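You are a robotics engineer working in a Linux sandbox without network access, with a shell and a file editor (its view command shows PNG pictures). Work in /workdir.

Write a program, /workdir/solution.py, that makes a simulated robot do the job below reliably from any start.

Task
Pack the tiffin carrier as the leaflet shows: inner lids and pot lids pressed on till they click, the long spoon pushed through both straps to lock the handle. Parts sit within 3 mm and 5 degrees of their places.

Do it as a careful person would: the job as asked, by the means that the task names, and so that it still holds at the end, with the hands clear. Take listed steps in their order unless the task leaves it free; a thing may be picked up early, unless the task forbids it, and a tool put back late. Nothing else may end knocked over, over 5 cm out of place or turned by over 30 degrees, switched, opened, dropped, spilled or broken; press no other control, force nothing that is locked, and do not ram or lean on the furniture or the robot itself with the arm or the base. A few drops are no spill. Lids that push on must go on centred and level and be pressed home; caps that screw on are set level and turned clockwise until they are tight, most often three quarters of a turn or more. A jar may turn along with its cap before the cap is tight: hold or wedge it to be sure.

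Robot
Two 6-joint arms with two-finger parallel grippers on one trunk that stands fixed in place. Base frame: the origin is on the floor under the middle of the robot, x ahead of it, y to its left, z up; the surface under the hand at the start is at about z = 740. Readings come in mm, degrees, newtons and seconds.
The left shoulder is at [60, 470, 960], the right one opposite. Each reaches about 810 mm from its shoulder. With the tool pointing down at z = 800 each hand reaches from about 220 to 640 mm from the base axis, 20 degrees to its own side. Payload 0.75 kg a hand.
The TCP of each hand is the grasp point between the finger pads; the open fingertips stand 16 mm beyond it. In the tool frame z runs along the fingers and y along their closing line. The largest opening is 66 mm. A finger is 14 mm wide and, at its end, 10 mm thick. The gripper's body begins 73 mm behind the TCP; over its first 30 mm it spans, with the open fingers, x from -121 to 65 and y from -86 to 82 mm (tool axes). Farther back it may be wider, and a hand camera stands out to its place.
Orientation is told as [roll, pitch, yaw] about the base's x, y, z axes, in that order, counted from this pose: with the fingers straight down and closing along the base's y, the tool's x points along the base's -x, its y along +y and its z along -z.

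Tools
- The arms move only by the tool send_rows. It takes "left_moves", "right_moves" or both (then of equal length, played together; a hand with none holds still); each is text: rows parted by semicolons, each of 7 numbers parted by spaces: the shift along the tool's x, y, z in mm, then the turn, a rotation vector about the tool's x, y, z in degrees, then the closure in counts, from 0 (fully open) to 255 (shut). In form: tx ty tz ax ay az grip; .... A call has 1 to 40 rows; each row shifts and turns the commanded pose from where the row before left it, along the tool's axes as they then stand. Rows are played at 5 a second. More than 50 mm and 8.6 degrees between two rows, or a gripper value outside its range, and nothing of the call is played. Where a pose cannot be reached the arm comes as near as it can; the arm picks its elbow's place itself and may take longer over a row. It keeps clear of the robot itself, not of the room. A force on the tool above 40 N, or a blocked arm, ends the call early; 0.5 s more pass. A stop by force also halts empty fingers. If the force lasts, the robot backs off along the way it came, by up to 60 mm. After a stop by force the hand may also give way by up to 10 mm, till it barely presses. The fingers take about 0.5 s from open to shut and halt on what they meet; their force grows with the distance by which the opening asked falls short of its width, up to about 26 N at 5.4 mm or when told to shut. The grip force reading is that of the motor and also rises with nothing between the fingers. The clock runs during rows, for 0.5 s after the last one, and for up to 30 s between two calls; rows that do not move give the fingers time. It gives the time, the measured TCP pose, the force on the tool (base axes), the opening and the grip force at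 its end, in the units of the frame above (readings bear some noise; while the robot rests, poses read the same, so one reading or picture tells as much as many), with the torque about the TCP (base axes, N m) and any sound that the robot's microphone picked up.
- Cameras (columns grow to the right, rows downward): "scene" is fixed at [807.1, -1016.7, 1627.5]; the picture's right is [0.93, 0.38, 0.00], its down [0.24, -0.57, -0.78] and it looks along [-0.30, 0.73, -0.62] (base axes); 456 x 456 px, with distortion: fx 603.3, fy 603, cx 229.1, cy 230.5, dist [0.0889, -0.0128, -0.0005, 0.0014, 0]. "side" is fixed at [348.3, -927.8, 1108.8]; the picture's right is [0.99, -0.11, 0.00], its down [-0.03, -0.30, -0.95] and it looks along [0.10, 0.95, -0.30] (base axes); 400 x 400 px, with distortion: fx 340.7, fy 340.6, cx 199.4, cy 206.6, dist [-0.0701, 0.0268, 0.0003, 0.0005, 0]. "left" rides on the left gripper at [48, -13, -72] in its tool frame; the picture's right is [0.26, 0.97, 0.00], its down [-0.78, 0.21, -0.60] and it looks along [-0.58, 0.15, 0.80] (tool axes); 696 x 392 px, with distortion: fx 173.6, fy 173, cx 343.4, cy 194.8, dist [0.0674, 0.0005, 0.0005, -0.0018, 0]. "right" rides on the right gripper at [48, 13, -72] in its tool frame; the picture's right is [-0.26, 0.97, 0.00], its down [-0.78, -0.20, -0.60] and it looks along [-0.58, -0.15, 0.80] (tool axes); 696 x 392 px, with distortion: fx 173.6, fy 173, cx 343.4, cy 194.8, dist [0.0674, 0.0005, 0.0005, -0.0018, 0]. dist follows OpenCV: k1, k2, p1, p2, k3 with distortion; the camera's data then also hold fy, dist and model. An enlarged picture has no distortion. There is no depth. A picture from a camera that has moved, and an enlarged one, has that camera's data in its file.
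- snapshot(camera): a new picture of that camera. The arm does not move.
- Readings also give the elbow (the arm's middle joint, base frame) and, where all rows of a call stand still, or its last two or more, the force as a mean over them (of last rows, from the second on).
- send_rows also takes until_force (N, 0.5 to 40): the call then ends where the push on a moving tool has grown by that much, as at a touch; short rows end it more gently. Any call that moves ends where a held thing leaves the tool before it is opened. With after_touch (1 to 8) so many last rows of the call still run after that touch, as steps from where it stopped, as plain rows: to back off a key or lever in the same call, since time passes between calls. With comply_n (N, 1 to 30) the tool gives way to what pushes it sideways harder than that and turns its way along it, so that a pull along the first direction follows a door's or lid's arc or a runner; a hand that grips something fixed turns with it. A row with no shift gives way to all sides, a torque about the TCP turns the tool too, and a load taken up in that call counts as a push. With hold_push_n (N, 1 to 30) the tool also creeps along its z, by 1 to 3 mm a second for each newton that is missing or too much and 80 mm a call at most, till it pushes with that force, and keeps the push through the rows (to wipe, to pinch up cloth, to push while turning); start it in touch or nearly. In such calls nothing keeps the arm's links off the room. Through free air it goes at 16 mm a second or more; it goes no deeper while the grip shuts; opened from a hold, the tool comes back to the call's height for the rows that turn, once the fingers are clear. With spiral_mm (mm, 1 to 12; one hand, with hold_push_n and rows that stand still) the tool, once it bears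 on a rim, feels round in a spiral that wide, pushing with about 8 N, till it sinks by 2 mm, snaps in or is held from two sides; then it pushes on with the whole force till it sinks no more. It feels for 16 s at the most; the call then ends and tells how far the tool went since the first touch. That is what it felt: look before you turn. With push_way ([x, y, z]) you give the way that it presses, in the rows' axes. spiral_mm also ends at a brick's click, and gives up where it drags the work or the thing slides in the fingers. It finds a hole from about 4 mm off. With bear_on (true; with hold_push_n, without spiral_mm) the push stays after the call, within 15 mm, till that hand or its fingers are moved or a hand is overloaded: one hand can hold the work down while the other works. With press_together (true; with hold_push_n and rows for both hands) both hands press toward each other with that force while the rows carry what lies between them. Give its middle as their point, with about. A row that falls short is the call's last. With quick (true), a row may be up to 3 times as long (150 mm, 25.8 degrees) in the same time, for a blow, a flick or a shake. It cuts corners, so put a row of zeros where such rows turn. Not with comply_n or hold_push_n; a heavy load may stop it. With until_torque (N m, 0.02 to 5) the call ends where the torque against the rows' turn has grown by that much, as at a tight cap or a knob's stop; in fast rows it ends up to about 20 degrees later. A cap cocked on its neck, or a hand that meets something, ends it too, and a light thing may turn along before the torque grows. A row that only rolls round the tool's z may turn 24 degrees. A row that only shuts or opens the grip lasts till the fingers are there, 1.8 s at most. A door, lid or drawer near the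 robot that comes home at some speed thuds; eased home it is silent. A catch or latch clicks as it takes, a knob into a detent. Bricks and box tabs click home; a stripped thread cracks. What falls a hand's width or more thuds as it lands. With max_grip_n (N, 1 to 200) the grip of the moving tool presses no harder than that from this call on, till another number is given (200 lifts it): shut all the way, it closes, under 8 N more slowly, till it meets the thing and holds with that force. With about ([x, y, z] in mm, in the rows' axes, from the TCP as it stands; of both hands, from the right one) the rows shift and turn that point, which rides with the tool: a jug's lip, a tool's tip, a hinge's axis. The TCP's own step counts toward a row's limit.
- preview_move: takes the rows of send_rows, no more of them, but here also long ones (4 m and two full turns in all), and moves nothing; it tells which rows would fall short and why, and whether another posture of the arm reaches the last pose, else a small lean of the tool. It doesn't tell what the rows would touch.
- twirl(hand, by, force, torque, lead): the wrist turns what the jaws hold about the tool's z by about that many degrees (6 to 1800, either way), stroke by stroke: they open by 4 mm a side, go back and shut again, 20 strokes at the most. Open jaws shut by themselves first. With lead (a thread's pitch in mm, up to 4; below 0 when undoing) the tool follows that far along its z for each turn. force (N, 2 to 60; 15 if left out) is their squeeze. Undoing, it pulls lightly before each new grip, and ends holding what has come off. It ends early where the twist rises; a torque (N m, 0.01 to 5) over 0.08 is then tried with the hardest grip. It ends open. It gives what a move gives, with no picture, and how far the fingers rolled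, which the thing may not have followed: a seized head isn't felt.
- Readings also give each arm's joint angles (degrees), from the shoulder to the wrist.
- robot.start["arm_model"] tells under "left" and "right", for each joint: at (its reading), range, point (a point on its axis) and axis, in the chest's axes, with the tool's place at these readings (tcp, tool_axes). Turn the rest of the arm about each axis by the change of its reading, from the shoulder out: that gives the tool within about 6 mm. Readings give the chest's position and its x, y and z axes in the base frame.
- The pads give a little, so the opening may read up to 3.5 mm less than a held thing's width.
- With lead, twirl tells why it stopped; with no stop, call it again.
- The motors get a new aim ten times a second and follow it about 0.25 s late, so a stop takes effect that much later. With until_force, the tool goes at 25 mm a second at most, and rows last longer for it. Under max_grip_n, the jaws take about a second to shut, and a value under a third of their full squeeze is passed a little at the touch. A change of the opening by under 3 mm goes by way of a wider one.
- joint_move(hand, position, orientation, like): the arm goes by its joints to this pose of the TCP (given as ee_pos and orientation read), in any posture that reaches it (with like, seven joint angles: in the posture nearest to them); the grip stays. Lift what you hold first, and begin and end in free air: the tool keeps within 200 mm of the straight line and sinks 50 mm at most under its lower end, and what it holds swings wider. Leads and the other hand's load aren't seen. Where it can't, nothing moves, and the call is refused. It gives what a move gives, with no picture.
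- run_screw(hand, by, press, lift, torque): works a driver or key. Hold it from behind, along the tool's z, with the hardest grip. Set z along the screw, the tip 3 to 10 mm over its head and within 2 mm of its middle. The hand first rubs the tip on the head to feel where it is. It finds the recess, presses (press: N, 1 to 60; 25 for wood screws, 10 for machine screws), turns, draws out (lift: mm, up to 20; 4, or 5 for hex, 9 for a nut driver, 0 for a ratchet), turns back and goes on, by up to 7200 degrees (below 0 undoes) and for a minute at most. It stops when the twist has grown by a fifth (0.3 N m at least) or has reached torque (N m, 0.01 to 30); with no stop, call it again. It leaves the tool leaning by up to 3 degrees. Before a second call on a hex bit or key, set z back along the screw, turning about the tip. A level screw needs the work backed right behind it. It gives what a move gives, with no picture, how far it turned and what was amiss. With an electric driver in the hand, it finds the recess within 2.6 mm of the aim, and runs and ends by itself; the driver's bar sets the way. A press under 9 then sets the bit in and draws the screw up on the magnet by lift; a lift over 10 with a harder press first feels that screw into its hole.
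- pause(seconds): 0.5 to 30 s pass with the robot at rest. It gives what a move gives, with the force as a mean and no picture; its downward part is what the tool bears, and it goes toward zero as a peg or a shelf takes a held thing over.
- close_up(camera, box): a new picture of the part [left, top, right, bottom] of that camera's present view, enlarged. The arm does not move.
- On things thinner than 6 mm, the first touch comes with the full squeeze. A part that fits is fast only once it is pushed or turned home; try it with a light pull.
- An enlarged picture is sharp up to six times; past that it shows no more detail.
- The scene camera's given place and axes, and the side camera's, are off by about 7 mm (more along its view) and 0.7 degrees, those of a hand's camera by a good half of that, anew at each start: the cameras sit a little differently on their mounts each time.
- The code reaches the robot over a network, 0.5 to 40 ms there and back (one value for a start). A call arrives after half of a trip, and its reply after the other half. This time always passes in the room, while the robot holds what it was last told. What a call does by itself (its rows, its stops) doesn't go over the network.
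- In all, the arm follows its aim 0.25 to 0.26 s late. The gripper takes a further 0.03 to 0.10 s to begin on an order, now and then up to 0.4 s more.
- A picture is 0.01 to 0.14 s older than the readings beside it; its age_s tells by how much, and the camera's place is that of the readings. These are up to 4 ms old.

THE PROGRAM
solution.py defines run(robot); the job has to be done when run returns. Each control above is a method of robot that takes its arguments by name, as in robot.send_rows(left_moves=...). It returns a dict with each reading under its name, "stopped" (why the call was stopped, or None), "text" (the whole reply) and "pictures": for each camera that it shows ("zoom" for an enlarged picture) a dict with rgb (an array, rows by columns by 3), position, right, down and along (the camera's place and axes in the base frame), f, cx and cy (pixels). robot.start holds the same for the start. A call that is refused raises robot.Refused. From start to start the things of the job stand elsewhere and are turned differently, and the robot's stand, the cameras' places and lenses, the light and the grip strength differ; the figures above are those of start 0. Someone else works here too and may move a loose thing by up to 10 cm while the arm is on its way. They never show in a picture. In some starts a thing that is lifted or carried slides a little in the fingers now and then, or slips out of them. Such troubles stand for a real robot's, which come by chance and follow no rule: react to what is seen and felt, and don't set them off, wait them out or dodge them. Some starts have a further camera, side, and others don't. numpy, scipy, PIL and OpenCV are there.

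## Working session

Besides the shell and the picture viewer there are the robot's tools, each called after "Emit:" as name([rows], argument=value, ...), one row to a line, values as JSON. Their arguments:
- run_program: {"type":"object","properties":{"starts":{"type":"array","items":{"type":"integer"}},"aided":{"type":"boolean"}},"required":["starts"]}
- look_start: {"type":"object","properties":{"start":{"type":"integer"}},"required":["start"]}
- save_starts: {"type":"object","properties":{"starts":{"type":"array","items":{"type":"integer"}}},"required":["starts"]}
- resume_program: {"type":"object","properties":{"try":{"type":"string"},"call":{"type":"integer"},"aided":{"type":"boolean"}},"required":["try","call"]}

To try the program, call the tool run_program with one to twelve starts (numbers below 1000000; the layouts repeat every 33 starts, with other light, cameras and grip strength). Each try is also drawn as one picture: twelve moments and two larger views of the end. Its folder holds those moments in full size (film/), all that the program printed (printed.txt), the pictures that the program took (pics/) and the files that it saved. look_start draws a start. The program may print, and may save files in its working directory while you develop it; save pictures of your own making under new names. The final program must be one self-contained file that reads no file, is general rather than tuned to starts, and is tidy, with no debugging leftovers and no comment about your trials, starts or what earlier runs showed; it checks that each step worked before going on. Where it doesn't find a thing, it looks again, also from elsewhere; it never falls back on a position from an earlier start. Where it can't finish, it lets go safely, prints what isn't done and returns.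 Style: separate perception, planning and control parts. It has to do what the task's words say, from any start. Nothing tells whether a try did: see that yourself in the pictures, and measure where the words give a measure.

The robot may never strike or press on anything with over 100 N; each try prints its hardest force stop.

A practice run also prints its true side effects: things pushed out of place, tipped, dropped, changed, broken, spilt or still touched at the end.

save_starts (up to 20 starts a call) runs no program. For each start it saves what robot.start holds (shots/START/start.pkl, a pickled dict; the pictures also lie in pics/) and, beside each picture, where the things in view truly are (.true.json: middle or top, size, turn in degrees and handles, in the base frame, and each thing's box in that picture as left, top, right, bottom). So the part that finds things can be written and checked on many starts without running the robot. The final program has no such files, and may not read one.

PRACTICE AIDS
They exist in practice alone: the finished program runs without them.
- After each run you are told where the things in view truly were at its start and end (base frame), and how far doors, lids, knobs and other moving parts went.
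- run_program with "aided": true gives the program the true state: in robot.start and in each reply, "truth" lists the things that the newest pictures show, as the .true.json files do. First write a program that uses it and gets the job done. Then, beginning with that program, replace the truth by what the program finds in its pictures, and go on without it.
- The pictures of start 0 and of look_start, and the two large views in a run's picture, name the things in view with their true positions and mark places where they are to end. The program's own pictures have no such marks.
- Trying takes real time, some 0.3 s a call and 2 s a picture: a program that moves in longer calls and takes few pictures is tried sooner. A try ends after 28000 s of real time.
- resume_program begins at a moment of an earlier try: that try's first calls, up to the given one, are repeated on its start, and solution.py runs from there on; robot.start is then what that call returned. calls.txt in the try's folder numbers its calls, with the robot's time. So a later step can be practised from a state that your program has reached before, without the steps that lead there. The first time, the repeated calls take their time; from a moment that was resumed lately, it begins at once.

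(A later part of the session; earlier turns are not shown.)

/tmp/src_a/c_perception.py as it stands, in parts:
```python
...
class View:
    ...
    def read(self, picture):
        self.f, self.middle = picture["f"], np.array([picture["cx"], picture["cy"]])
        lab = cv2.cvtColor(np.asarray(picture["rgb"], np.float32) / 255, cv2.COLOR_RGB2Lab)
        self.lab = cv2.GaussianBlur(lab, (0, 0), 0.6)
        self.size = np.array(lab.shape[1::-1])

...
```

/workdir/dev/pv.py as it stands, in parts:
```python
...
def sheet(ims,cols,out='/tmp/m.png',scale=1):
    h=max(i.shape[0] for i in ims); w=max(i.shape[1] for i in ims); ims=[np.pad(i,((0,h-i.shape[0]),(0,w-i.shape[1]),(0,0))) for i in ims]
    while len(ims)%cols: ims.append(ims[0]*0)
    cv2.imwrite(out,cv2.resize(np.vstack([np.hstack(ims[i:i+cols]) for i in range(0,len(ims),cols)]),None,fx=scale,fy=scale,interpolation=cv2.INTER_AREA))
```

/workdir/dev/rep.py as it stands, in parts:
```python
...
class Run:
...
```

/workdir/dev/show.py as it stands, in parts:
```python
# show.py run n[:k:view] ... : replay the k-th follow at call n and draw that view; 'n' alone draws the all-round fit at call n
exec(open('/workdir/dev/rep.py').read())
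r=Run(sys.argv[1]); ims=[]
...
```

Emit:
run_program(starts=[57,58,59,62,65,36,51,34,48,52,56,61], aided=true)

```text
start 57: the program ran to its end; ended at 1803 s after 1236 calls; force stops 0; side effects: none; picture: runs/030_start57/film.png
truly, at the start (base frame, mm): carrier frame middle [415.0, 20.0, 875.0], turned -90.0 degrees; rice tier middle [550.0, -140.0, 777.0], turned -90.0 degrees; dal tier middle [474.0, 183.0, 777.0], turned -96.0 degrees; rasam tier middle [582.0, 337.0, 777.0], turned -177.0 degrees; empty tier middle [400.0, -140.0, 777.0], turned -90.0 degrees; spice powder pot middle [462.0, -312.0, 762.0], turned -14.0 degrees; cashew pot middle [590.0, -253.0, 762.0], turned -108.0 degrees; carrier lid middle [571.0, 0.0, 764.0], turned 2.0 degrees; carrier handle middle [296.0, -266.0, 777.0], turned -84.0 degrees; long spoon middle [312.0, 28.0, 768.0], turned -90.0 degrees; inner lid middle [311.0, 224.0, 758.0], turned -10.0 degrees; inner lid middle [308.0, 366.0, 758.0], turned 18.0 degrees; pot lid middle [560.0, -417.0, 758.0], turned -116.0 degrees; pot lid middle [378.0, -295.0, 760.0], turned 126.0 degrees; spoon rest middle [312.0, 45.0, 760.0], turned -90.0 degrees; blue board middle [460.0, 20.0, 745.0], turned -90.0 degrees
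truly, at the end (base frame, mm): carrier frame middle [416.0, 17.0, 875.0], turned -92.0 degrees; rice tier middle [417.0, 18.0, 781.0], turned -88.0 degrees; dal tier middle [417.0, 17.0, 830.0], turned -88.0 degrees; rasam tier middle [416.0, 18.0, 879.0], turned 136.0 degrees; empty tier middle [415.0, 17.0, 928.0], turned -82.0 degrees; spice powder pot middle [418.0, 45.0, 918.0], turned 0.0 degrees; cashew pot middle [415.0, -8.0, 918.0], turned -78.0 degrees; carrier lid middle [416.0, 18.0, 964.0], turned -51.0 degrees; carrier handle middle [416.0, 16.0, 1006.0], turned 88.0 degrees; long spoon middle [411.0, -90.0, 954.0], turned -91.0 degrees; inner lid middle [417.0, 17.0, 843.0], turned -52.0 degrees; inner lid middle [416.0, 18.0, 892.0], turned -9.0 degrees; pot lid middle [418.0, 45.0, 937.0], turned 9.0 degrees; pot lid middle [415.0, -8.0, 937.0], turned 103.0 degrees; orange t-shirt middle [389.0, 612.0, 778.0]
rice tier: stopped in row 5 (right hand): the held thing left the tool; the commanded pose is now the measured one
spoon: stopped in row 2 (right hand): the held thing left the tool; the commanded pose is now the measured one
spoon: no hand can bring the spoon to its place
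spoon: no hand can bring the spoon to its place
spoon: no hand can bring the spoon to its place
spoon: no hand can bring the spoon to its place
spoon: no hand can bring the spoon to its place
aborted

start 58: the program ran to its end; ended at 1014 s after 803 calls; force stops 0; side effects: none; picture: runs/030_start58/film.png
truly, at the start (base frame, mm): carrier frame middle [415.0, 20.0, 875.0], turned -90.0 degrees; rice tier middle [550.0, -140.0, 777.0], turned -90.0 degrees; dal tier middle [607.0, 180.0, 777.0], turned 93.0 degrees; rasam tier middle [597.0, 373.0, 777.0], turned 112.0 degrees; empty tier middle [400.0, -140.0, 777.0], turned -90.0 degrees; spice powder pot middle [594.0, -246.0, 762.0], turned -168.0 degrees; cashew pot middle [587.0, -403.0, 762.0], turned -162.0 degrees; carrier lid middle [570.0, 20.0, 764.0], turned -90.0 degrees; carrier handle middle [318.0, -294.0, 777.0], turned -78.0 degrees; long spoon middle [312.0, 28.0, 768.0], turned -90.0 degrees; inner lid middle [419.0, 194.0, 758.0], turned -113.0 degrees; inner lid middle [368.0, 346.0, 758.0], turned 13.0 degrees; pot lid middle [432.0, -367.0, 760.0], turned -132.0 degrees; pot lid middle [425.0, -255.0, 760.0], turned -90.0 degrees; orange t-shirt middle [389.0, 612.0, 778.0]; blue board middle [460.0, 20.0, 745.0], turned -90.0 degrees
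truly, at the end (base frame, mm): carrier frame middle [415.0, 22.0, 875.0], turned -91.0 degrees; rice tier middle [415.0, 22.0, 781.0], turned -70.0 degrees; dal tier middle [414.0, 22.0, 830.0], turned 71.0 degrees; rasam tier middle [414.0, 23.0, 879.0], turned 72.0 degrees; empty tier middle [414.0, 22.0, 928.0], turned -71.0 degrees; spice powder pot middle [415.0, 49.0, 918.0], turned -126.0 degrees; cashew pot middle [414.0, -5.0, 918.0], turned -108.0 degrees; carrier lid middle [414.0, 22.0, 964.0], turned -30.0 degrees; carrier handle middle [416.0, 22.0, 1005.0], turned 89.0 degrees; long spoon middle [415.0, 3.0, 983.0], turned -90.0 degrees; inner lid middle [414.0, 22.0, 843.0], turned -144.0 degrees; inner lid middle [414.0, 23.0, 892.0], turned -56.0 degrees; pot lid middle [415.0, 49.0, 937.0], turned -125.0 degrees; pot lid middle [414.0, -5.0, 937.0], turned -103.0 degrees
rasam tier's inner lid: the inner lid is not where it was
The carrier is packed.

start 59: the program ran to its end; ended at 1351 s after 1043 calls; force stops 0; side effects: none; picture: runs/030_start59/film.png
truly, at the start (base frame, mm): carrier frame middle [415.0, 20.0, 875.0], turned -90.0 degrees; rice tier middle [579.0, -220.0, 777.0], turned 0.0 degrees; dal tier middle [595.0, 180.0, 777.0], turned -85.0 degrees; rasam tier middle [641.0, 363.0, 776.0], turned -170.0 degrees; empty tier middle [400.0, -140.0, 777.0], turned -90.0 degrees; spice powder pot middle [356.0, -389.0, 762.0], turned 3.0 degrees; cashew pot middle [499.0, -393.0, 762.0], turned -168.0 degrees; carrier lid middle [570.0, 20.0, 764.0], turned -90.0 degrees; carrier handle middle [335.0, -280.0, 777.0], turned -90.0 degrees; long spoon middle [312.0, 28.0, 768.0], turned -90.0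 degrees; inner lid middle [319.0, 208.0, 758.0], turned 89.0 degrees; inner lid middle [422.0, 354.0, 758.0], turned -90.0 degrees; pot lid middle [603.0, -340.0, 760.0], turned 44.0 degrees; pot lid middle [451.0, -271.0, 760.0], turned -69.0 degrees; spoon rest middle [312.0, 45.0, 760.0], turned -90.0 degrees; blue board middle [460.0, 20.0, 745.0], turned -90.0 degrees
truly, at the end (base frame, mm): carrier frame middle [417.0, 20.0, 875.0], turned -88.0 degrees; rice tier middle [417.0, 20.0, 781.0], turned 33.0 degrees; dal tier middle [417.0, 20.0, 830.0], turned -101.0 degrees; rasam tier middle [416.0, 19.0, 879.0], turned -179.0 degrees; empty tier middle [416.0, 20.0, 928.0], turned -71.0 degrees; spice powder pot middle [415.0, 48.0, 918.0], turned 13.0 degrees; cashew pot middle [418.0, -6.0, 918.0], turned -58.0 degrees; carrier lid middle [416.0, 20.0, 964.0], turned -27.0 degrees; carrier handle middle [417.0, 21.0, 1005.0], turned 93.0 degrees; long spoon middle [418.0, -1.0, 983.0], turned -88.0 degrees; inner lid middle [417.0, 20.0, 843.0], turned 44.0 degrees; inner lid middle [416.0, 19.0, 892.0], turned -126.0 degrees; pot lid middle [415.0, 48.0, 937.0], turned 64.0 degrees; pot lid middle [418.0, -6.0, 937.0], turned -64.0 degrees; orange t-shirt middle [389.0, 612.0, 778.0]
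rasam tier: stopped in row 5 (left hand): the held thing left the tool; the commanded pose is now the measured one
cashew pot: stopped in row 2 (left hand): the held thing left the tool; the commanded pose is now the measured one
The carrier is packed.

start 62: the program ran to its end; ended at 967 s after 789 calls; force stops 0; side effects: none; picture: runs/030_start62/film.png
truly, at the start (base frame, mm): carrier frame middle [415.0, 20.0, 875.0], turned -90.0 degrees; rice tier middle [550.0, -140.0, 777.0], turned -90.0 degrees; dal tier middle [575.0, 176.0, 777.0], turned -124.0 degrees; rasam tier middle [547.0, 376.0, 777.0], turned -70.0 degrees; empty tier middle [400.0, -140.0, 777.0], turned -90.0 degrees; spice powder pot middle [475.0, -262.0, 762.0], turned 15.0 degrees; cashew pot middle [590.0, -304.0, 762.0], turned 21.0 degrees; carrier lid middle [570.0, 20.0, 764.0], turned -90.0 degrees; carrier handle middle [295.0, -301.0, 777.0], turned 106.0 degrees; long spoon middle [312.0, 28.0, 768.0], turned -90.0 degrees; inner lid middle [383.0, 204.0, 758.0], turned -95.0 degrees; inner lid middle [307.0, 336.0, 758.0], turned -93.0 degrees; pot lid middle [590.0, -406.0, 760.0], turned -54.0 degrees; pot lid middle [433.0, -355.0, 760.0], turned -17.0 degrees; spoon rest middle [312.0, 45.0, 760.0], turned -90.0 degrees; blue board middle [460.0, 20.0, 745.0], turned -90.0 degrees
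truly, at the end (base frame, mm): carrier frame middle [415.0, 20.0, 875.0], turned -90.0 degrees; rice tier middle [415.0, 20.0, 781.0], turned -60.0 degrees; dal tier middle [414.0, 21.0, 830.0], turned -144.0 degrees; rasam tier middle [414.0, 21.0, 879.0], turned -121.0 degrees; empty tier middle [413.0, 21.0, 928.0], turned -81.0 degrees; spice powder pot middle [414.0, 48.0, 918.0], turned 24.0 degrees; cashew pot middle [414.0, -7.0, 918.0], turned 52.0 degrees; carrier lid middle [414.0, 20.0, 964.0], turned -33.0 degrees; carrier handle middle [416.0, 21.0, 1005.0], turned -90.0 degrees; long spoon middle [415.0, 0.0, 983.0], turned -90.0 degrees; inner lid middle [414.0, 21.0, 843.0], turned -114.0 degrees; inner lid middle [414.0, 21.0, 892.0], turned -124.0 degrees; pot lid middle [414.0, 48.0, 937.0], turned -35.0 degrees; pot lid middle [414.0, -7.0, 937.0], turned -18.0 degrees; orange t-shirt middle [389.0, 612.0, 778.0]
The carrier is packed.

start 65: the program ran to its end; ended at 1111 s after 862 calls; force stops 0; side effects: none; picture: runs/030_start65/film.png
truly, at the start (base frame, mm): carrier frame middle [415.0, 70.0, 875.0], turned -90.0 degrees; rice tier middle [560.0, -157.0, 777.0], turned 174.0 degrees; dal tier middle [583.0, 246.0, 777.0], turned -91.0 degrees; rasam tier middle [545.0, 413.0, 777.0], turned -79.0 degrees; empty tier middle [400.0, -90.0, 777.0], turned -90.0 degrees; spice powder pot middle [294.0, -93.0, 762.0], turned -28.0 degrees; cashew pot middle [592.0, -356.0, 762.0], turned 92.0 degrees; carrier lid middle [570.0, 70.0, 764.0], turned -90.0 degrees; carrier handle middle [313.0, -272.0, 777.0], turned 117.0 degrees; long spoon middle [312.0, 78.0, 768.0], turned -90.0 degrees; inner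 lid middle [426.0, 256.0, 758.0], turned 148.0 degrees; inner lid middle [350.0, 405.0, 758.0], turned 11.0 degrees; pot lid middle [535.0, -278.0, 760.0], turned -29.0 degrees; pot lid middle [425.0, -205.0, 760.0], turned -90.0 degrees; spoon rest middle [312.0, 95.0, 760.0], turned -90.0 degrees; blue board middle [460.0, 70.0, 745.0], turned -90.0 degrees
truly, at the end (base frame, mm): carrier frame middle [416.0, 70.0, 875.0], turned -89.0 degrees; rice tier middle [417.0, 70.0, 781.0], turned -124.0 degrees; dal tier middle [416.0, 69.0, 830.0], turned -117.0 degrees; rasam tier middle [415.0, 69.0, 879.0], turned -119.0 degrees; empty tier middle [415.0, 69.0, 928.0], turned -81.0 degrees; spice powder pot middle [415.0, 97.0, 918.0], turned 13.0 degrees; cashew pot middle [417.0, 46.0, 918.0], turned 117.0 degrees; carrier lid middle [415.0, 69.0, 964.0], turned -21.0 degrees; carrier handle middle [416.0, 69.0, 1005.0], turned -89.0 degrees; long spoon middle [416.0, 50.0, 983.0], turned -89.0 degrees; inner lid middle [416.0, 69.0, 843.0], turned 109.0 degrees; inner lid middle [415.0, 69.0, 892.0], turned -28.0 degrees; pot lid middle [415.0, 97.0, 937.0], turned 73.0 degrees; pot lid middle [417.0, 46.0, 937.0], turned 160.0 degrees
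The carrier is packed.

start 36: the program ran to its end; ended at 1250 s after 1014 calls; force stops 0; side effects: none; picture: runs/030_start36/film.png
truly, at the start (base frame, mm): carrier frame middle [415.0, 20.0, 875.0], turned -90.0 degrees; rice tier middle [550.0, -140.0, 777.0], turned -90.0 degrees; dal tier middle [550.0, 180.0, 777.0], turned -90.0 degrees; rasam tier middle [587.0, 319.0, 777.0], turned 86.0 degrees; empty tier middle [400.0, -140.0, 777.0], turned -90.0 degrees; spice powder pot middle [515.0, -255.0, 762.0], turned -90.0 degrees; cashew pot middle [517.0, -325.0, 762.0], turned 111.0 degrees; carrier lid middle [570.0, 20.0, 764.0], turned -90.0 degrees; carrier handle middle [335.0, -280.0, 777.0], turned -90.0 degrees; long spoon middle [312.0, 28.0, 768.0], turned -90.0 degrees; inner lid middle [400.0, 180.0, 758.0], turned -90.0 degrees; inner lid middle [337.0, 393.0, 758.0], turned 172.0 degrees; pot lid middle [425.0, -335.0, 760.0], turned -90.0 degrees; pot lid middle [425.0, -255.0, 760.0], turned -90.0 degrees; spoon rest middle [312.0, 45.0, 760.0], turned -90.0 degrees; blue board middle [460.0, 20.0, 745.0], turned -90.0 degrees
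truly, at the end (base frame, mm): carrier frame middle [415.0, 20.0, 875.0], turned -90.0 degrees; rice tier middle [415.0, 19.0, 781.0], turned -67.0 degrees; dal tier middle [414.0, 20.0, 830.0], turned -119.0 degrees; rasam tier middle [414.0, 20.0, 879.0], turned 47.0 degrees; empty tier middle [413.0, 20.0, 928.0], turned -80.0 degrees; spice powder pot middle [413.0, 47.0, 918.0], turned -67.0 degrees; cashew pot middle [414.0, -6.0, 918.0], turned -167.0 degrees; carrier lid middle [414.0, 21.0, 964.0], turned -27.0 degrees; carrier handle middle [414.0, 20.0, 1005.0], turned 90.0 degrees; long spoon middle [416.0, -2.0, 983.0], turned -90.0 degrees; inner lid middle [414.0, 20.0, 843.0], turned -108.0 degrees; inner lid middle [414.0, 20.0, 892.0], turned 133.0 degrees; pot lid middle [413.0, 47.0, 937.0], turned -97.0 degrees; pot lid middle [414.0, -6.0, 937.0], turned -130.0 degrees; orange t-shirt middle [389.0, 612.0, 778.0]
handle: the handle is not where it was
The carrier is packed.

start 51: the program ran to its end; ended at 1025 s after 820 calls; force stops 0; side effects: none; picture: runs/030_start51/film.png
truly, at the start (base frame, mm): carrier frame middle [415.0, -30.0, 875.0], turned -90.0 degrees; rice tier middle [550.0, -190.0, 777.0], turned -90.0 degrees; dal tier middle [550.0, 130.0, 777.0], turned -90.0 degrees; rasam tier middle [559.0, 309.0, 777.0], turned -131.0 degrees; empty tier middle [400.0, -190.0, 777.0], turned -90.0 degrees; spice powder pot middle [605.0, -323.0, 762.0], turned 134.0 degrees; cashew pot middle [534.0, -409.0, 762.0], turned 112.0 degrees; carrier lid middle [570.0, -30.0, 764.0], turned -90.0 degrees; carrier handle middle [335.0, -330.0, 777.0], turned -90.0 degrees; long spoon middle [312.0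, -22.0, 768.0], turned -90.0 degrees; inner lid middle [400.0, 130.0, 758.0], turned -90.0 degrees; inner lid middle [329.0, 348.0, 758.0], turned 172.0 degrees; pot lid middle [447.0, -440.0, 760.0], turned 33.0 degrees; pot lid middle [425.0, -305.0, 760.0], turned -90.0 degrees; spoon rest middle [312.0, -5.0, 760.0], turned -90.0 degrees; blue board middle [460.0, -30.0, 745.0], turned -90.0 degrees
truly, at the end (base frame, mm): carrier frame middle [415.0, -30.0, 875.0], turned -90.0 degrees; rice tier middle [415.0, -29.0, 781.0], turned -79.0 degrees; dal tier middle [414.0, -28.0, 830.0], turned -110.0 degrees; rasam tier middle [414.0, -29.0, 879.0], turned 168.0 degrees; empty tier middle [414.0, -29.0, 928.0], turned -81.0 degrees; spice powder pot middle [415.0, -1.0, 918.0], turned 172.0 degrees; cashew pot middle [415.0, -55.0, 918.0], turned 165.0 degrees; carrier lid middle [414.0, -29.0, 964.0], turned -148.0 degrees; carrier handle middle [415.0, -31.0, 1005.0], turned -90.0 degrees; long spoon middle [415.0, -51.0, 983.0], turned -89.0 degrees; inner lid middle [414.0, -28.0, 843.0], turned -88.0 degrees; inner lid middle [414.0, -29.0, 892.0], turned 102.0 degrees; pot lid middle [415.0, -1.0, 937.0], turned 48.0 degrees; pot lid middle [415.0, -55.0, 937.0], turned -60.0 degrees; orange t-shirt middle [389.0, 562.0, 778.0]
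spice pot: the spice pot is not in the fingers
spice pot: stopped in row 1 (right hand): the held thing left the tool; the commanded pose is now the measured one
The carrier is packed.

start 34: the program ran to its end; ended at 1405 s after 1030 calls; force stops 0; side effects: none; picture: runs/030_start34/film.png
truly, at the start (base frame, mm): carrier frame middle [465.0, 120.0, 875.0], turned -90.0 degrees; rice tier middle [600.0, -40.0, 777.0], turned -90.0 degrees; dal tier middle [707.0, 269.0, 774.0], turned 146.0 degrees; rasam tier middle [616.0, 428.0, 777.0], turned 4.0 degrees; empty tier middle [450.0, -40.0, 777.0], turned -90.0 degrees; spice powder pot middle [660.0, -156.0, 762.0], turned -57.0 degrees; cashew pot middle [580.0, -249.0, 762.0], turned -155.0 degrees; carrier lid middle [598.0, 110.0, 764.0], turned -91.0 degrees; carrier handle middle [385.0, -180.0, 777.0], turned -90.0 degrees; long spoon middle [362.0, 128.0, 768.0], turned -90.0 degrees; inner lid middle [450.0, 280.0, 758.0], turned -90.0 degrees; inner lid middle [384.0, 482.0, 758.0], turned 104.0 degrees; pot lid middle [496.0, -295.0, 760.0], turned -144.0 degrees; pot lid middle [475.0, -155.0, 760.0], turned -90.0 degrees; spoon rest middle [362.0, 145.0, 760.0], turned -90.0 degrees; blue board middle [510.0, 120.0, 745.0], turned -90.0 degrees
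truly, at the end (base frame, mm): carrier frame middle [467.0, 118.0, 875.0], turned -86.0 degrees; rice tier middle [467.0, 118.0, 781.0], turned -62.0 degrees; dal tier middle [467.0, 118.0, 830.0], turned -173.0 degrees; rasam tier middle [467.0, 118.0, 879.0], turned -34.0 degrees; empty tier middle [466.0, 118.0, 928.0], turned -60.0 degrees; spice powder pot middle [464.0, 145.0, 918.0], turned -33.0 degrees; cashew pot middle [467.0, 92.0, 918.0], turned -120.0 degrees; carrier lid middle [467.0, 119.0, 964.0], turned -7.0 degrees; carrier handle middle [466.0, 118.0, 1005.0], turned -86.0 degrees; long spoon middle [469.0, 94.0, 983.0], turned -86.0 degrees; inner lid middle [467.0, 118.0, 843.0], turned -105.0 degrees; inner lid middle [467.0, 118.0, 892.0], turned 56.0 degrees; pot lid middle [464.0, 145.0, 937.0], turned -64.0 degrees; pot lid middle [467.0, 92.0, 937.0], turned -61.0 degrees
cashew pot: stopped in row 2 (right hand): the held thing left the tool; the commanded pose is now the measured one
The carrier is packed.

start 48: the program ran to its end; ended at 1042 s after 878 calls; force stops 0; side effects: none; picture: runs/030_start48/film.png
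truly, at the start (base frame, mm): carrier frame middle [465.0, -30.0, 875.0], turned -90.0 degrees; rice tier middle [600.0, -190.0, 777.0], turned -90.0 degrees; dal tier middle [674.0, 125.0, 777.0], turned -70.0 degrees; rasam tier middle [633.0, 304.0, 777.0], turned -52.0 degrees; empty tier middle [450.0, -190.0, 777.0], turned -90.0 degrees; spice powder pot middle [565.0, -305.0, 762.0], turned -90.0 degrees; cashew pot middle [636.0, -395.0, 762.0], turned -100.0 degrees; carrier lid middle [617.0, -44.0, 764.0], turned 20.0 degrees; carrier handle middle [353.0, -287.0, 777.0], turned -88.0 degrees; long spoon middle [362.0, -22.0, 768.0], turned -90.0 degrees; inner lid middle [507.0, 130.0, 758.0], turned -12.0 degrees; inner lid middle [417.0, 316.0, 758.0], turned -42.0 degrees; pot lid middle [527.0, -468.0, 757.0], turned -59.0 degrees; pot lid middle [443.0, -345.0, 760.0], turned -141.0 degrees; spoon rest middle [362.0, -5.0, 760.0], turned -90.0 degrees; blue board middle [510.0, -30.0, 745.0], turned -90.0 degrees
truly, at the end (base frame, mm): carrier frame middle [466.0, -31.0, 875.0], turned -91.0 degrees; rice tier middle [465.0, -30.0, 781.0], turned -70.0 degrees; dal tier middle [465.0, -31.0, 830.0], turned -60.0 degrees; rasam tier middle [466.0, -31.0, 879.0], turned -100.0 degrees; empty tier middle [465.0, -31.0, 928.0], turned -81.0 degrees; spice powder pot middle [466.0, -6.0, 918.0], turned -51.0 degrees; cashew pot middle [465.0, -58.0, 918.0], turned -53.0 degrees; carrier lid middle [466.0, -31.0, 964.0], turned -27.0 degrees; carrier handle middle [465.0, -31.0, 1005.0], turned 89.0 degrees; long spoon middle [465.0, -51.0, 983.0], turned -90.0 degrees; inner lid middle [465.0, -31.0, 843.0], turned -21.0 degrees; inner lid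 middle [466.0, -31.0, 892.0], turned -102.0 degrees; pot lid middle [466.0, -6.0, 937.0], turned 1.0 degrees; pot lid middle [465.0, -58.0, 937.0], turned -91.0 degrees; orange t-shirt middle [439.0, 562.0, 778.0]
The carrier is packed.

start 52: the program ran to its end; ended at 1140 s after 886 calls; force stops 0; side effects: none; picture: runs/030_start52/film.png
truly, at the start (base frame, mm): carrier frame middle [465.0, 70.0, 875.0], turned -90.0 degrees; rice tier middle [600.0, -90.0, 777.0], turned -90.0 degrees; dal tier middle [647.0, 227.0, 777.0], turned -145.0 degrees; rasam tier middle [616.0, 413.0, 777.0], turned -102.0 degrees; empty tier middle [450.0, -90.0, 777.0], turned -90.0 degrees; spice powder pot middle [579.0, -214.0, 762.0], turned 6.0 degrees; cashew pot middle [650.0, -368.0, 760.0], turned -168.0 degrees; carrier lid middle [620.0, 70.0, 764.0], turned -90.0 degrees; carrier handle middle [342.0, -133.0, 777.0], turned -104.0 degrees; long spoon middle [362.0, 78.0, 768.0], turned -90.0 degrees; inner lid middle [351.0, 256.0, 758.0], turned -171.0 degrees; inner lid middle [405.0, 424.0, 758.0], turned -143.0 degrees; pot lid middle [512.0, -339.0, 760.0], turned 20.0 degrees; pot lid middle [475.0, -205.0, 760.0], turned -90.0 degrees; spoon rest middle [362.0, 95.0, 760.0], turned -90.0 degrees; blue board middle [510.0, 70.0, 745.0], turned -90.0 degrees
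truly, at the end (base frame, mm): carrier frame middle [465.0, 72.0, 875.0], turned -90.0 degrees; rice tier middle [465.0, 71.0, 781.0], turned -79.0 degrees; dal tier middle [465.0, 71.0, 830.0], turned -176.0 degrees; rasam tier middle [465.0, 71.0, 879.0], turned -140.0 degrees; empty tier middle [465.0, 72.0, 928.0], turned -88.0 degrees; spice powder pot middle [464.0, 99.0, 918.0], turned 5.0 degrees; cashew pot middle [464.0, 46.0, 918.0], turned -103.0 degrees; carrier lid middle [465.0, 71.0, 964.0], turned -37.0 degrees; carrier handle middle [465.0, 71.0, 1005.0], turned -90.0 degrees; long spoon middle [466.0, 49.0, 983.0], turned -90.0 degrees; inner lid middle [465.0, 71.0, 843.0], turned 138.0 degrees; inner lid middle [465.0, 71.0, 892.0], turned 178.0 degrees; pot lid middle [464.0, 99.0, 937.0], turned 39.0 degrees; pot lid middle [464.0, 46.0, 937.0], turned -175.0 degrees
The carrier is packed.

start 56: the program ran to its end; ended at 1410 s after 1119 calls; force stops 0; side effects: none; picture: runs/030_start56/film.png
truly, at the start (base frame, mm): carrier frame middle [426.0, -2.0, 875.0], turned 179.0 degrees; rice tier middle [550.0, -140.0, 777.0], turned -90.0 degrees; dal tier middle [621.0, 207.0, 777.0], turned 178.0 degrees; rasam tier middle [552.0, 377.0, 777.0], turned 61.0 degrees; empty tier middle [400.0, -140.0, 777.0], turned -90.0 degrees; spice powder pot middle [494.0, -253.0, 762.0], turned 85.0 degrees; cashew pot middle [574.0, -388.0, 762.0], turned -24.0 degrees; carrier lid middle [569.0, 44.0, 764.0], turned 82.0 degrees; carrier handle middle [335.0, -280.0, 777.0], turned -90.0 degrees; long spoon middle [312.0, 28.0, 768.0], turned -90.0 degrees; inner lid middle [400.0, 180.0, 758.0], turned -90.0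 degrees; inner lid middle [353.0, 361.0, 758.0], turned 176.0 degrees; pot lid middle [474.0, -357.0, 760.0], turned 121.0 degrees; pot lid middle [425.0, -255.0, 760.0], turned -90.0 degrees; spoon rest middle [312.0, 45.0, 760.0], turned -90.0 degrees; blue board middle [460.0, 20.0, 745.0], turned -90.0 degrees
truly, at the end (base frame, mm): carrier frame middle [432.0, -15.0, 875.0], turned -179.0 degrees; rice tier middle [432.0, -15.0, 781.0], turned -70.0 degrees; dal tier middle [432.0, -14.0, 830.0], turned 158.0 degrees; rasam tier middle [433.0, -13.0, 879.0], turned 28.0 degrees; empty tier middle [432.0, -13.0, 928.0], turned -137.0 degrees; spice powder pot middle [458.0, -15.0, 918.0], turned 107.0 degrees; cashew pot middle [405.0, -15.0, 918.0], turned 1.0 degrees; carrier lid middle [432.0, -14.0, 964.0], turned 79.0 degrees; carrier handle middle [432.0, -15.0, 1005.0], turned 180.0 degrees; long spoon middle [411.0, -14.0, 983.0], turned -179.0 degrees; inner lid middle [432.0, -14.0, 843.0], turned -82.0 degrees; inner lid middle [433.0, -13.0, 892.0], turned 16.0 degrees; pot lid middle [458.0, -15.0, 937.0], turned -158.0 degrees; pot lid middle [405.0, -15.0, 937.0], turned 1.0 degrees; orange t-shirt middle [388.0, 612.0, 778.0]
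spice pot: the spice pot is not in the fingers
The carrier is packed.

start 61: the program ran to its end; ended at 1106 s after 875 calls; force stops 0; side effects: none; picture: runs/030_start61/film.png
truly, at the start (base frame, mm): carrier frame middle [465.0, 70.0, 875.0], turned -90.0 degrees; rice tier middle [600.0, -90.0, 777.0], turned -90.0 degrees; dal tier middle [676.0, 273.0, 777.0], turned -32.0 degrees; rasam tier middle [604.0, 436.0, 777.0], turned 4.0 degrees; empty tier middle [450.0, -90.0, 777.0], turned -90.0 degrees; spice powder pot middle [592.0, -202.0, 762.0], turned -128.0 degrees; cashew pot middle [399.0, -356.0, 762.0], turned -140.0 degrees; carrier lid middle [620.0, 70.0, 764.0], turned -90.0 degrees; carrier handle middle [339.0, -187.0, 777.0], turned 97.0 degrees; long spoon middle [362.0, 78.0, 768.0], turned -90.0 degrees; inner lid middle [450.0, 230.0, 758.0], turned -90.0 degrees; inner lid middle [378.0, 433.0, 758.0], turned -104.0 degrees; pot lid middle [532.0, -340.0, 760.0], turned 56.0 degrees; pot lid middle [475.0, -205.0, 760.0], turned -90.0 degrees; orange t-shirt middle [439.0, 662.0, 778.0]; spoon rest middle [362.0, 95.0, 760.0], turned -90.0 degrees
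truly, at the end (base frame, mm): carrier frame middle [465.0, 70.0, 875.0], turned -90.0 degrees; rice tier middle [465.0, 70.0, 781.0], turned -77.0 degrees; dal tier middle [465.0, 70.0, 830.0], turned -61.0 degrees; rasam tier middle [465.0, 70.0, 879.0], turned -35.0 degrees; empty tier middle [465.0, 70.0, 928.0], turned -78.0 degrees; spice powder pot middle [465.0, 96.0, 918.0], turned -60.0 degrees; cashew pot middle [465.0, 42.0, 918.0], turned -112.0 degrees; carrier lid middle [465.0, 71.0, 964.0], turned -31.0 degrees; carrier handle middle [465.0, 70.0, 1005.0], turned 90.0 degrees; long spoon middle [466.0, 49.0, 983.0], turned -89.0 degrees; inner lid middle [465.0, 70.0, 843.0], turned -109.0 degrees; inner lid middle [465.0, 70.0, 892.0], turned -152.0 degrees; pot lid middle [465.0, 96.0, 937.0], turned 168.0 degrees; pot lid middle [465.0, 42.0, 937.0], turned -90.0 degrees
The carrier is packed.
```

View /workdir/runs/030_start57/film.png

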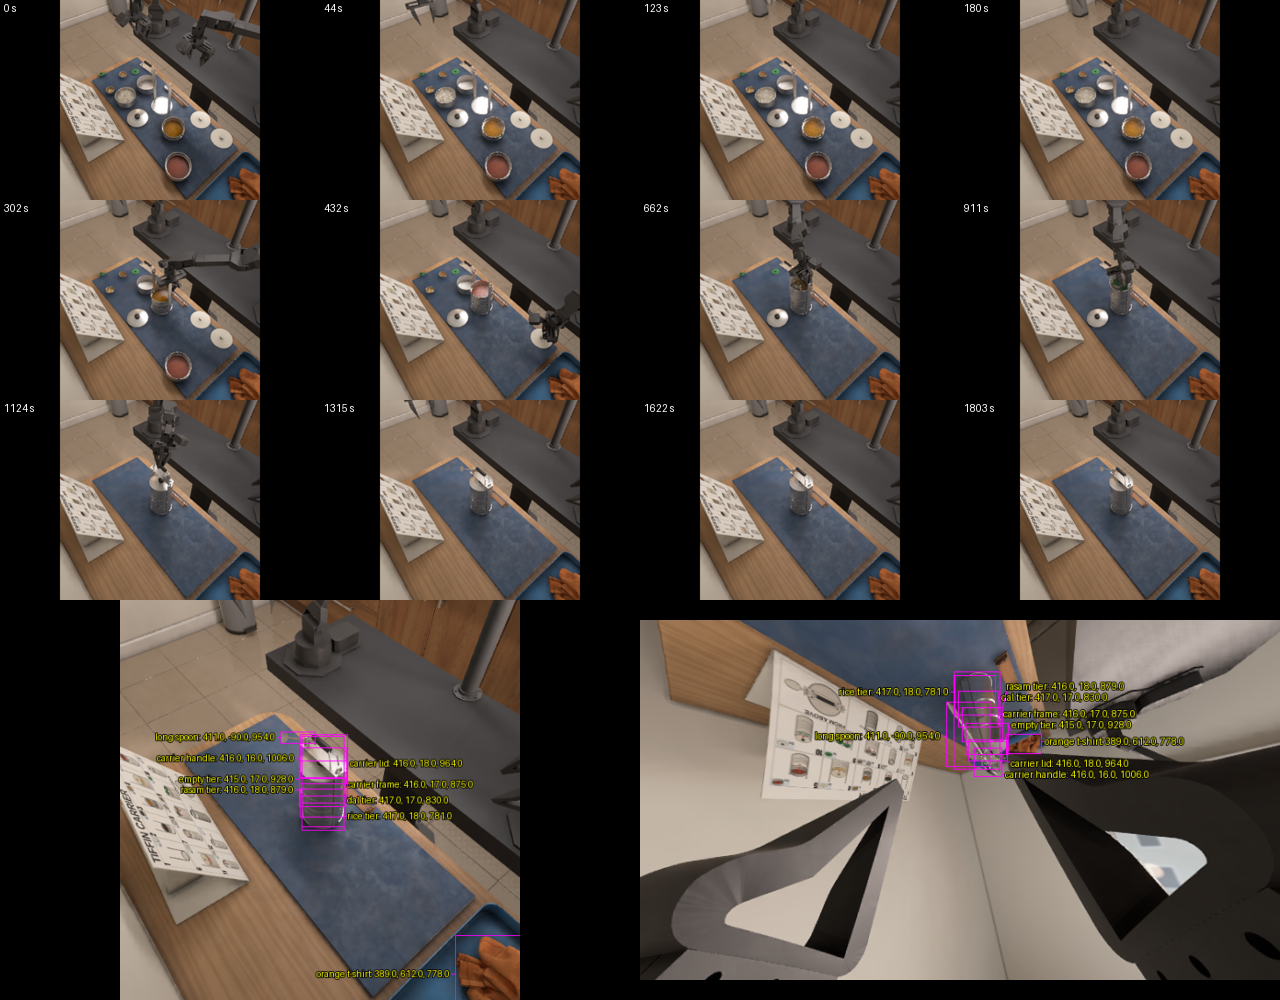

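```bash
cd /workdir; ls runs/030_start57 runs/030_start57/film; grep -n "== pick spoon" -A60 runs/030_start57/log.txt | cut -c1-200 | sed 's/  */ /g' | head -50
```

```text
runs/030_start57:
calls.txt
events.pkl
film
film.png
log.txt
pics
printed.txt
solution.py

runs/030_start57/film:
00_0s.png
01_44s.png
02_123s.png
03_180s.png
04_302s.png
05_432s.png
06_662s.png
07_911s.png
08_1124s.png
09_1315s.png
10_1622s.png
11_1803s.png
241:[898 1136] == pick spoon right rating 22 tilt 50 heading 76>88 
242-[910 1154] glide (-0.9 -0.5 -0.5)
243-[911 1156] grasp: seen-survey (-0.3 2.2 0.3) tool err (0.2 -0.3 0.6) width 27.4 134/98 265/97
244-[914 1159] lifted hand(-0.5 -0.5 0.0)(-0.5 -0.2 0.1) lean 10.9/11 w 27.4 73/84
245-[914 1159] route 44 high 18
246-[919 1165] align* (-9.3 -174.6 -1.6) ERR(-0.2 -0.6 2.4) hand(2.1 0.5 -0.7)(1.8 -0.6 -0.2) lean 1.9/5 fr (419.9 16.6 752.0) 0.4 -92.1 W2 W5 517/73 297/66 =293/67
247-[921 1170] glide (-0.4 0.1 1.2)
248-[925 1170] align* (-6.5 -156.8 0.3) ERR(-1.3 -1.7 2.3) hand(1.0 -0.2 -0.9)(1.4 -0.8 0.3) lean 1.6/3 fr (420.2 16.2 752.0) 0.5 -92.1 W2 W4 460/73 306/75 =281/78
249-[932 1177] glide (0.7 0.6 -0.7)
250-[935 1177] carrier went 0.0
251-[937 1179] glide (1.6 0.7 0.2)
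252-[940 1179] carrier went 0.0
253-[941 1181] glide (0.1 -0.3 0.8)
254-[944 1181] carrier went 0.0
255-[946 1183] glide (-0.3 -0.7 -0.5)
256-[949 1183] carrier went 0.0
257-[951 1188] glide (0.1 0.5 0.6)
258-[955 1188] align* (-0.9 -33.4 1.5) ERR(-0.7 -2.4 3.5) hand(0.0 0.0 -0.0)(-0.0 -0.0 -0.0) lean 0.6/2 fr (420.5 18.7 751.0) 0.3 -92.2 W2 W4 295/76 FAIL322/40 =FAIL322/40
259-[959 1191] !! stopped in row 2 (right hand): the held thing left the tool; the commanded pose is now the measured one None
260-[959 1191] MISHAP stopped in row 2 (right hand): the held thing left the tool; the commanded pose is now the measured one q (29.4 15.1 98.4 57.9 54.2 -85.6) first (29.6 15.3 98.7 58.3 53.8 -85
261-[998 1256] survey missing [] board (463.6 20.3) l(-0.2 0.0 0.4 0.8 -1.7 0.5)(-2.4 0.6 -2.3) r(0.0 0.4 -0.8 -0.3 0.1 -0.9)(-2.5 1.7 2.9)
262-[998 1256] frame(419.9 18.6 751.2) rasam tier(421.0 19.8 853.2) dal tier(420.6 18.5 804.3) rice tier(420.1 17.3 755.2) empty tier(418.8 17.6 902.2) carrier lid(421.0 18.6 951.2) rasam tier's i
263-[998 1256] MISHAP no hand can bring the spoon to its place 2851/68
264-[1066 1413] survey missing [] board (463.6 20.3) l(-0.2 0.0 0.4 0.8 -1.7 0.5)(-2.4 0.6 -2.3) r(0.0 0.4 -0.8 -0.3 0.1 -0.9)(-2.5 1.7 2.9)
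265-[1066 1413] frame(419.9 18.2 751.0) rasam tier(421.0 19.5 853.0) dal tier(420.6 18.2 804.1) rice tier(420.1 16.9 755.0) empty tier(418.7 17.4 902.0) carrier lid(420.8 18.5 951.0) rasam tier's 
266-[1066 1413] MISHAP no hand can bring the spoon to its place 2831/67 6025/67
267-[1100 1493] survey missing [] board (463.6 20.3) l(-0.2 0.0 0.4 0.8 -1.7 0.5)(-2.4 0.6 -2.3) r(0.0 0.4 -0.8 -0.3 0.1 -0.9)(-2.5 1.7 2.9)
268-[1100 1493] frame(420.0 18.3 751.0) rasam tier(421.0 19.6 853.0) dal tier(420.7 18.3 804.1) rice tier(420.2 17.0 755.0) empty tier(418.8 17.5 902.0) carrier lid(420.9 18.6 951.0) rasam tier's 
269-[1100 1493] MISHAP no hand can bring the spoon to its place 2828/67
270-[1134 1572] survey missing [] board (463.6 20.3) l(-0.2 0.0 0.4 0.8 -1.7 0.5)(-2.4 0.6 -2.3) r(0.0 0.4 -0.8 -0.3 0.1 -0.9)(-2.5 1.7 2.9)
271-[1134 1572] frame(420.1 18.4 751.0) rasam tier(421.0 19.8 853.0) dal tier(420.7 18.5 804.1) rice tier(420.3 17.1 755.0) empty tier(418.7 17.7 902.1) carrier lid(420.8 18.8 951.0) rasam tier's 
272-[1134 1572] MISHAP no hand can bring the spoon to its place 2858/68
273-[1168 1651] survey missing [] board (463.6 20.3) l(-0.2 0.0 0.4 0.8 -1.7 0.5)(-2.4 0.6 -2.3) r(0.0 0.4 -0.8 -0.3 0.1 -0.9)(-2.5 1.7 2.9)
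274-[1168 1651] frame(420.2 18.6 750.7) rasam tier(421.3 19.7 852.7) dal tier(420.9 18.5 803.8) rice tier(420.4 17.2 754.7) empty tier(419.0 17.5 901.7) carrier lid(421.2 18.5 950.7) rasam tier's 
275-[1168 1651] MISHAP no hand can bring the spoon to its place 2885/67
276-[1236 1803] survey missing [] board (463.6 20.3) l(-0.2 0.0 0.4 0.8 -1.7 0.5)(-2.4 0.6 -2.3) r(0.0 0.4 -0.8 -0.3 0.1 -0.9)(-2.5 1.7 2.9)
277-[1236 1803] frame(420.2 18.3 751.1) rasam tier(421.1 19.6 853.1) dal tier(420.8 18.2 804.2) rice tier(420.3 16.9 755.1) empty tier(418.8 17.4 902.1) carrier lid(420.9 18.5 951.1) rasam tier's 
278-[1236 1803] MISHAP no hand can bring the spoon to its place 2848/67 6032/67
279-[1236 1803] end cpu 454
```

```bash
cd /workdir; cat dev/show.py; cat > /tmp/s1.py <<'E'
exec(open('/workdir/dev/rep.py').read())
r=Run(sys.argv[1]); a,b=int(sys.argv[2]),int(sys.argv[3]); ims=[]
for k,n,e in r.ev:
    if k=='pic' and a<=n<=b:
        sp=[x for x in e['truth'] or [] if x['name']=='long spoon']; fr=[x for x in e['truth'] or [] if x['name']=='carrier frame']
        print(n,e['cam'],'f%.0f'%e['f'],sp and (sp[0]['centre'],sp[0].get('tilt'),sp[0]['yaw']),fr and fr[0]['centre'])
        if e['cam']==sys.argv[4] and n in eval(sys.argv[5]):
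            im=cv2.imread(r.files[e['index']-1]); cv2.putText(im,str(n),(5,20),0,.7,(0,255,255),2); ims.append(im)
sheet(ims,2)
E
python3 /tmp/s1.py 030_start57 910 960 right "[914,916,922,933,947,952]"
```

```text
# show.py run n[:k:view] ... : replay the k-th follow at call n and draw that view; 'n' alone draws the all-round fit at call n
exec(open('/workdir/dev/rep.py').read())
r=Run(sys.argv[1]); ims=[]
for a in sys.argv[2:]:
    if ':' not in a:
        e=[e for m,e in r.round if m==int(a)][0]; views=r.views(e['views']); t=table_of(e); th=t.things[e['thing']]
        s=all_round(t,views[:2],views[2:],th,e['spread'],e['pivot'],e['step']); print(a,th.name,s.seen,'%.2f'%s.agreement,(inv(t.frame.pose)@th.pose)[:3,3]); ims+=drawn(views,t,lambda x:x.packed or x is th)[1:]; continue
    n,k,vi=(list(map(int,a.split(':')))+[-1])[:3]; e=[e for m,e in r.follow if m==n][k]
    views,parts,others=r.case(e); t=follow(views,parts,e['start'],e['spread'],others,e['pivot']); m=shown(views,t,others)
    print(a,[k for k,_ in e['parts']],t.seen,'%.2f'%t.agreement,t.error[:3],deg(t.error[3:]),'doubt',t.doubt[:3],deg(t.doubt[3:])); ims.append(draw(views[vi],m))
sheet(ims,3 if ":" not in a else 2,scale=.8 if ":" not in a else 1)
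914 right f1026 ([312.0, 28.0, 806.0], 11, -90.0) [416.0, 17.0, 875.0]
916 right f185 ([406.0, -179.0, 981.0], 5, -91.0) [416.0, 17.0, 875.0]
917 right f1024 ([406.0, -179.0, 982.0], 5, -91.0) [416.0, 17.0, 875.0]
918 left f907 ([406.0, -179.0, 982.0], 5, -91.0) [416.0, 17.0, 875.0]
919 scene f1426 ([406.0, -179.0, 982.0], 5, -91.0) [416.0, 17.0, 875.0]
922 right f185 ([410.0, -160.0, 984.0], 3, -91.0) [416.0, 17.0, 875.0]
923 right f1041 ([410.0, -160.0, 984.0], 3, -91.0) [416.0, 17.0, 875.0]
924 left f895 ([410.0, -160.0, 984.0], 3, -91.0) [416.0, 17.0, 875.0]
925 scene f1458 ([410.0, -160.0, 984.0], 3, -91.0) [416.0, 17.0, 875.0]
926 right f185 ([411.0, -160.0, 985.0], 3, -92.0) [416.0, 17.0, 875.0]
927 left f895 ([411.0, -160.0, 985.0], 3, -92.0) [416.0, 17.0, 875.0]
928 scene f1458 ([411.0, -160.0, 985.0], 3, -92.0) [416.0, 17.0, 875.0]
933 right f185 ([412.0, -145.0, 983.0], 2, -92.0) [416.0, 17.0, 875.0]
934 left f895 ([412.0, -145.0, 983.0], 2, -92.0) [416.0, 17.0, 875.0]
935 scene f1458 ([412.0, -145.0, 983.0], 2, -92.0) [416.0, 17.0, 875.0]
938 right f185 ([413.0, -137.0, 984.0], 2, -92.0) [416.0, 17.0, 875.0]
939 left f895 ([413.0, -137.0, 984.0], 2, -92.0) [416.0, 17.0, 875.0]
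940 scene f1458 ([413.0, -137.0, 984.0], 2, -92.0) [416.0, 17.0, 875.0]
942 right f185 ([412.0, -133.0, 984.0], 2, -92.0) [416.0, 17.0, 875.0]
943 left f895 ([412.0, -133.0, 984.0], 2, -92.0) [416.0, 17.0, 875.0]
944 scene f1458 ([412.0, -133.0, 984.0], 2, -92.0) [416.0, 17.0, 875.0]
947 right f185 ([411.0, -122.0, 983.0], 2, -92.0) [416.0, 17.0, 875.0]
948 left f895 ([411.0, -122.0, 983.0], 2, -92.0) [416.0, 17.0, 875.0]
949 scene f1458 ([411.0, -122.0, 983.0], 2, -92.0) [416.0, 17.0, 875.0]
952 right f185 ([415.0, -36.0, 984.0], 2, -92.0) [416.0, 17.0, 875.0]
953 right f1042 ([415.0, -36.0, 984.0], 2, -92.0) [416.0, 17.0, 875.0]
954 left f972 ([415.0, -36.0, 984.0], 2, -92.0) [416.0, 17.0, 875.0]
955 scene f1858 ([415.0, -36.0, 984.0], 2, -92.0) [416.0, 17.0, 875.0]
956 right f185 ([416.0, -35.0, 985.0], 2, -92.0) [416.0, 17.0, 875.0]
957 left f970 ([416.0, -35.0, 985.0], 2, -92.0) [416.0, 17.0, 875.0]
958 scene f1858 ([416.0, -35.0, 985.0], 2, -92.0) [416.0, 17.0, 875.0]
```

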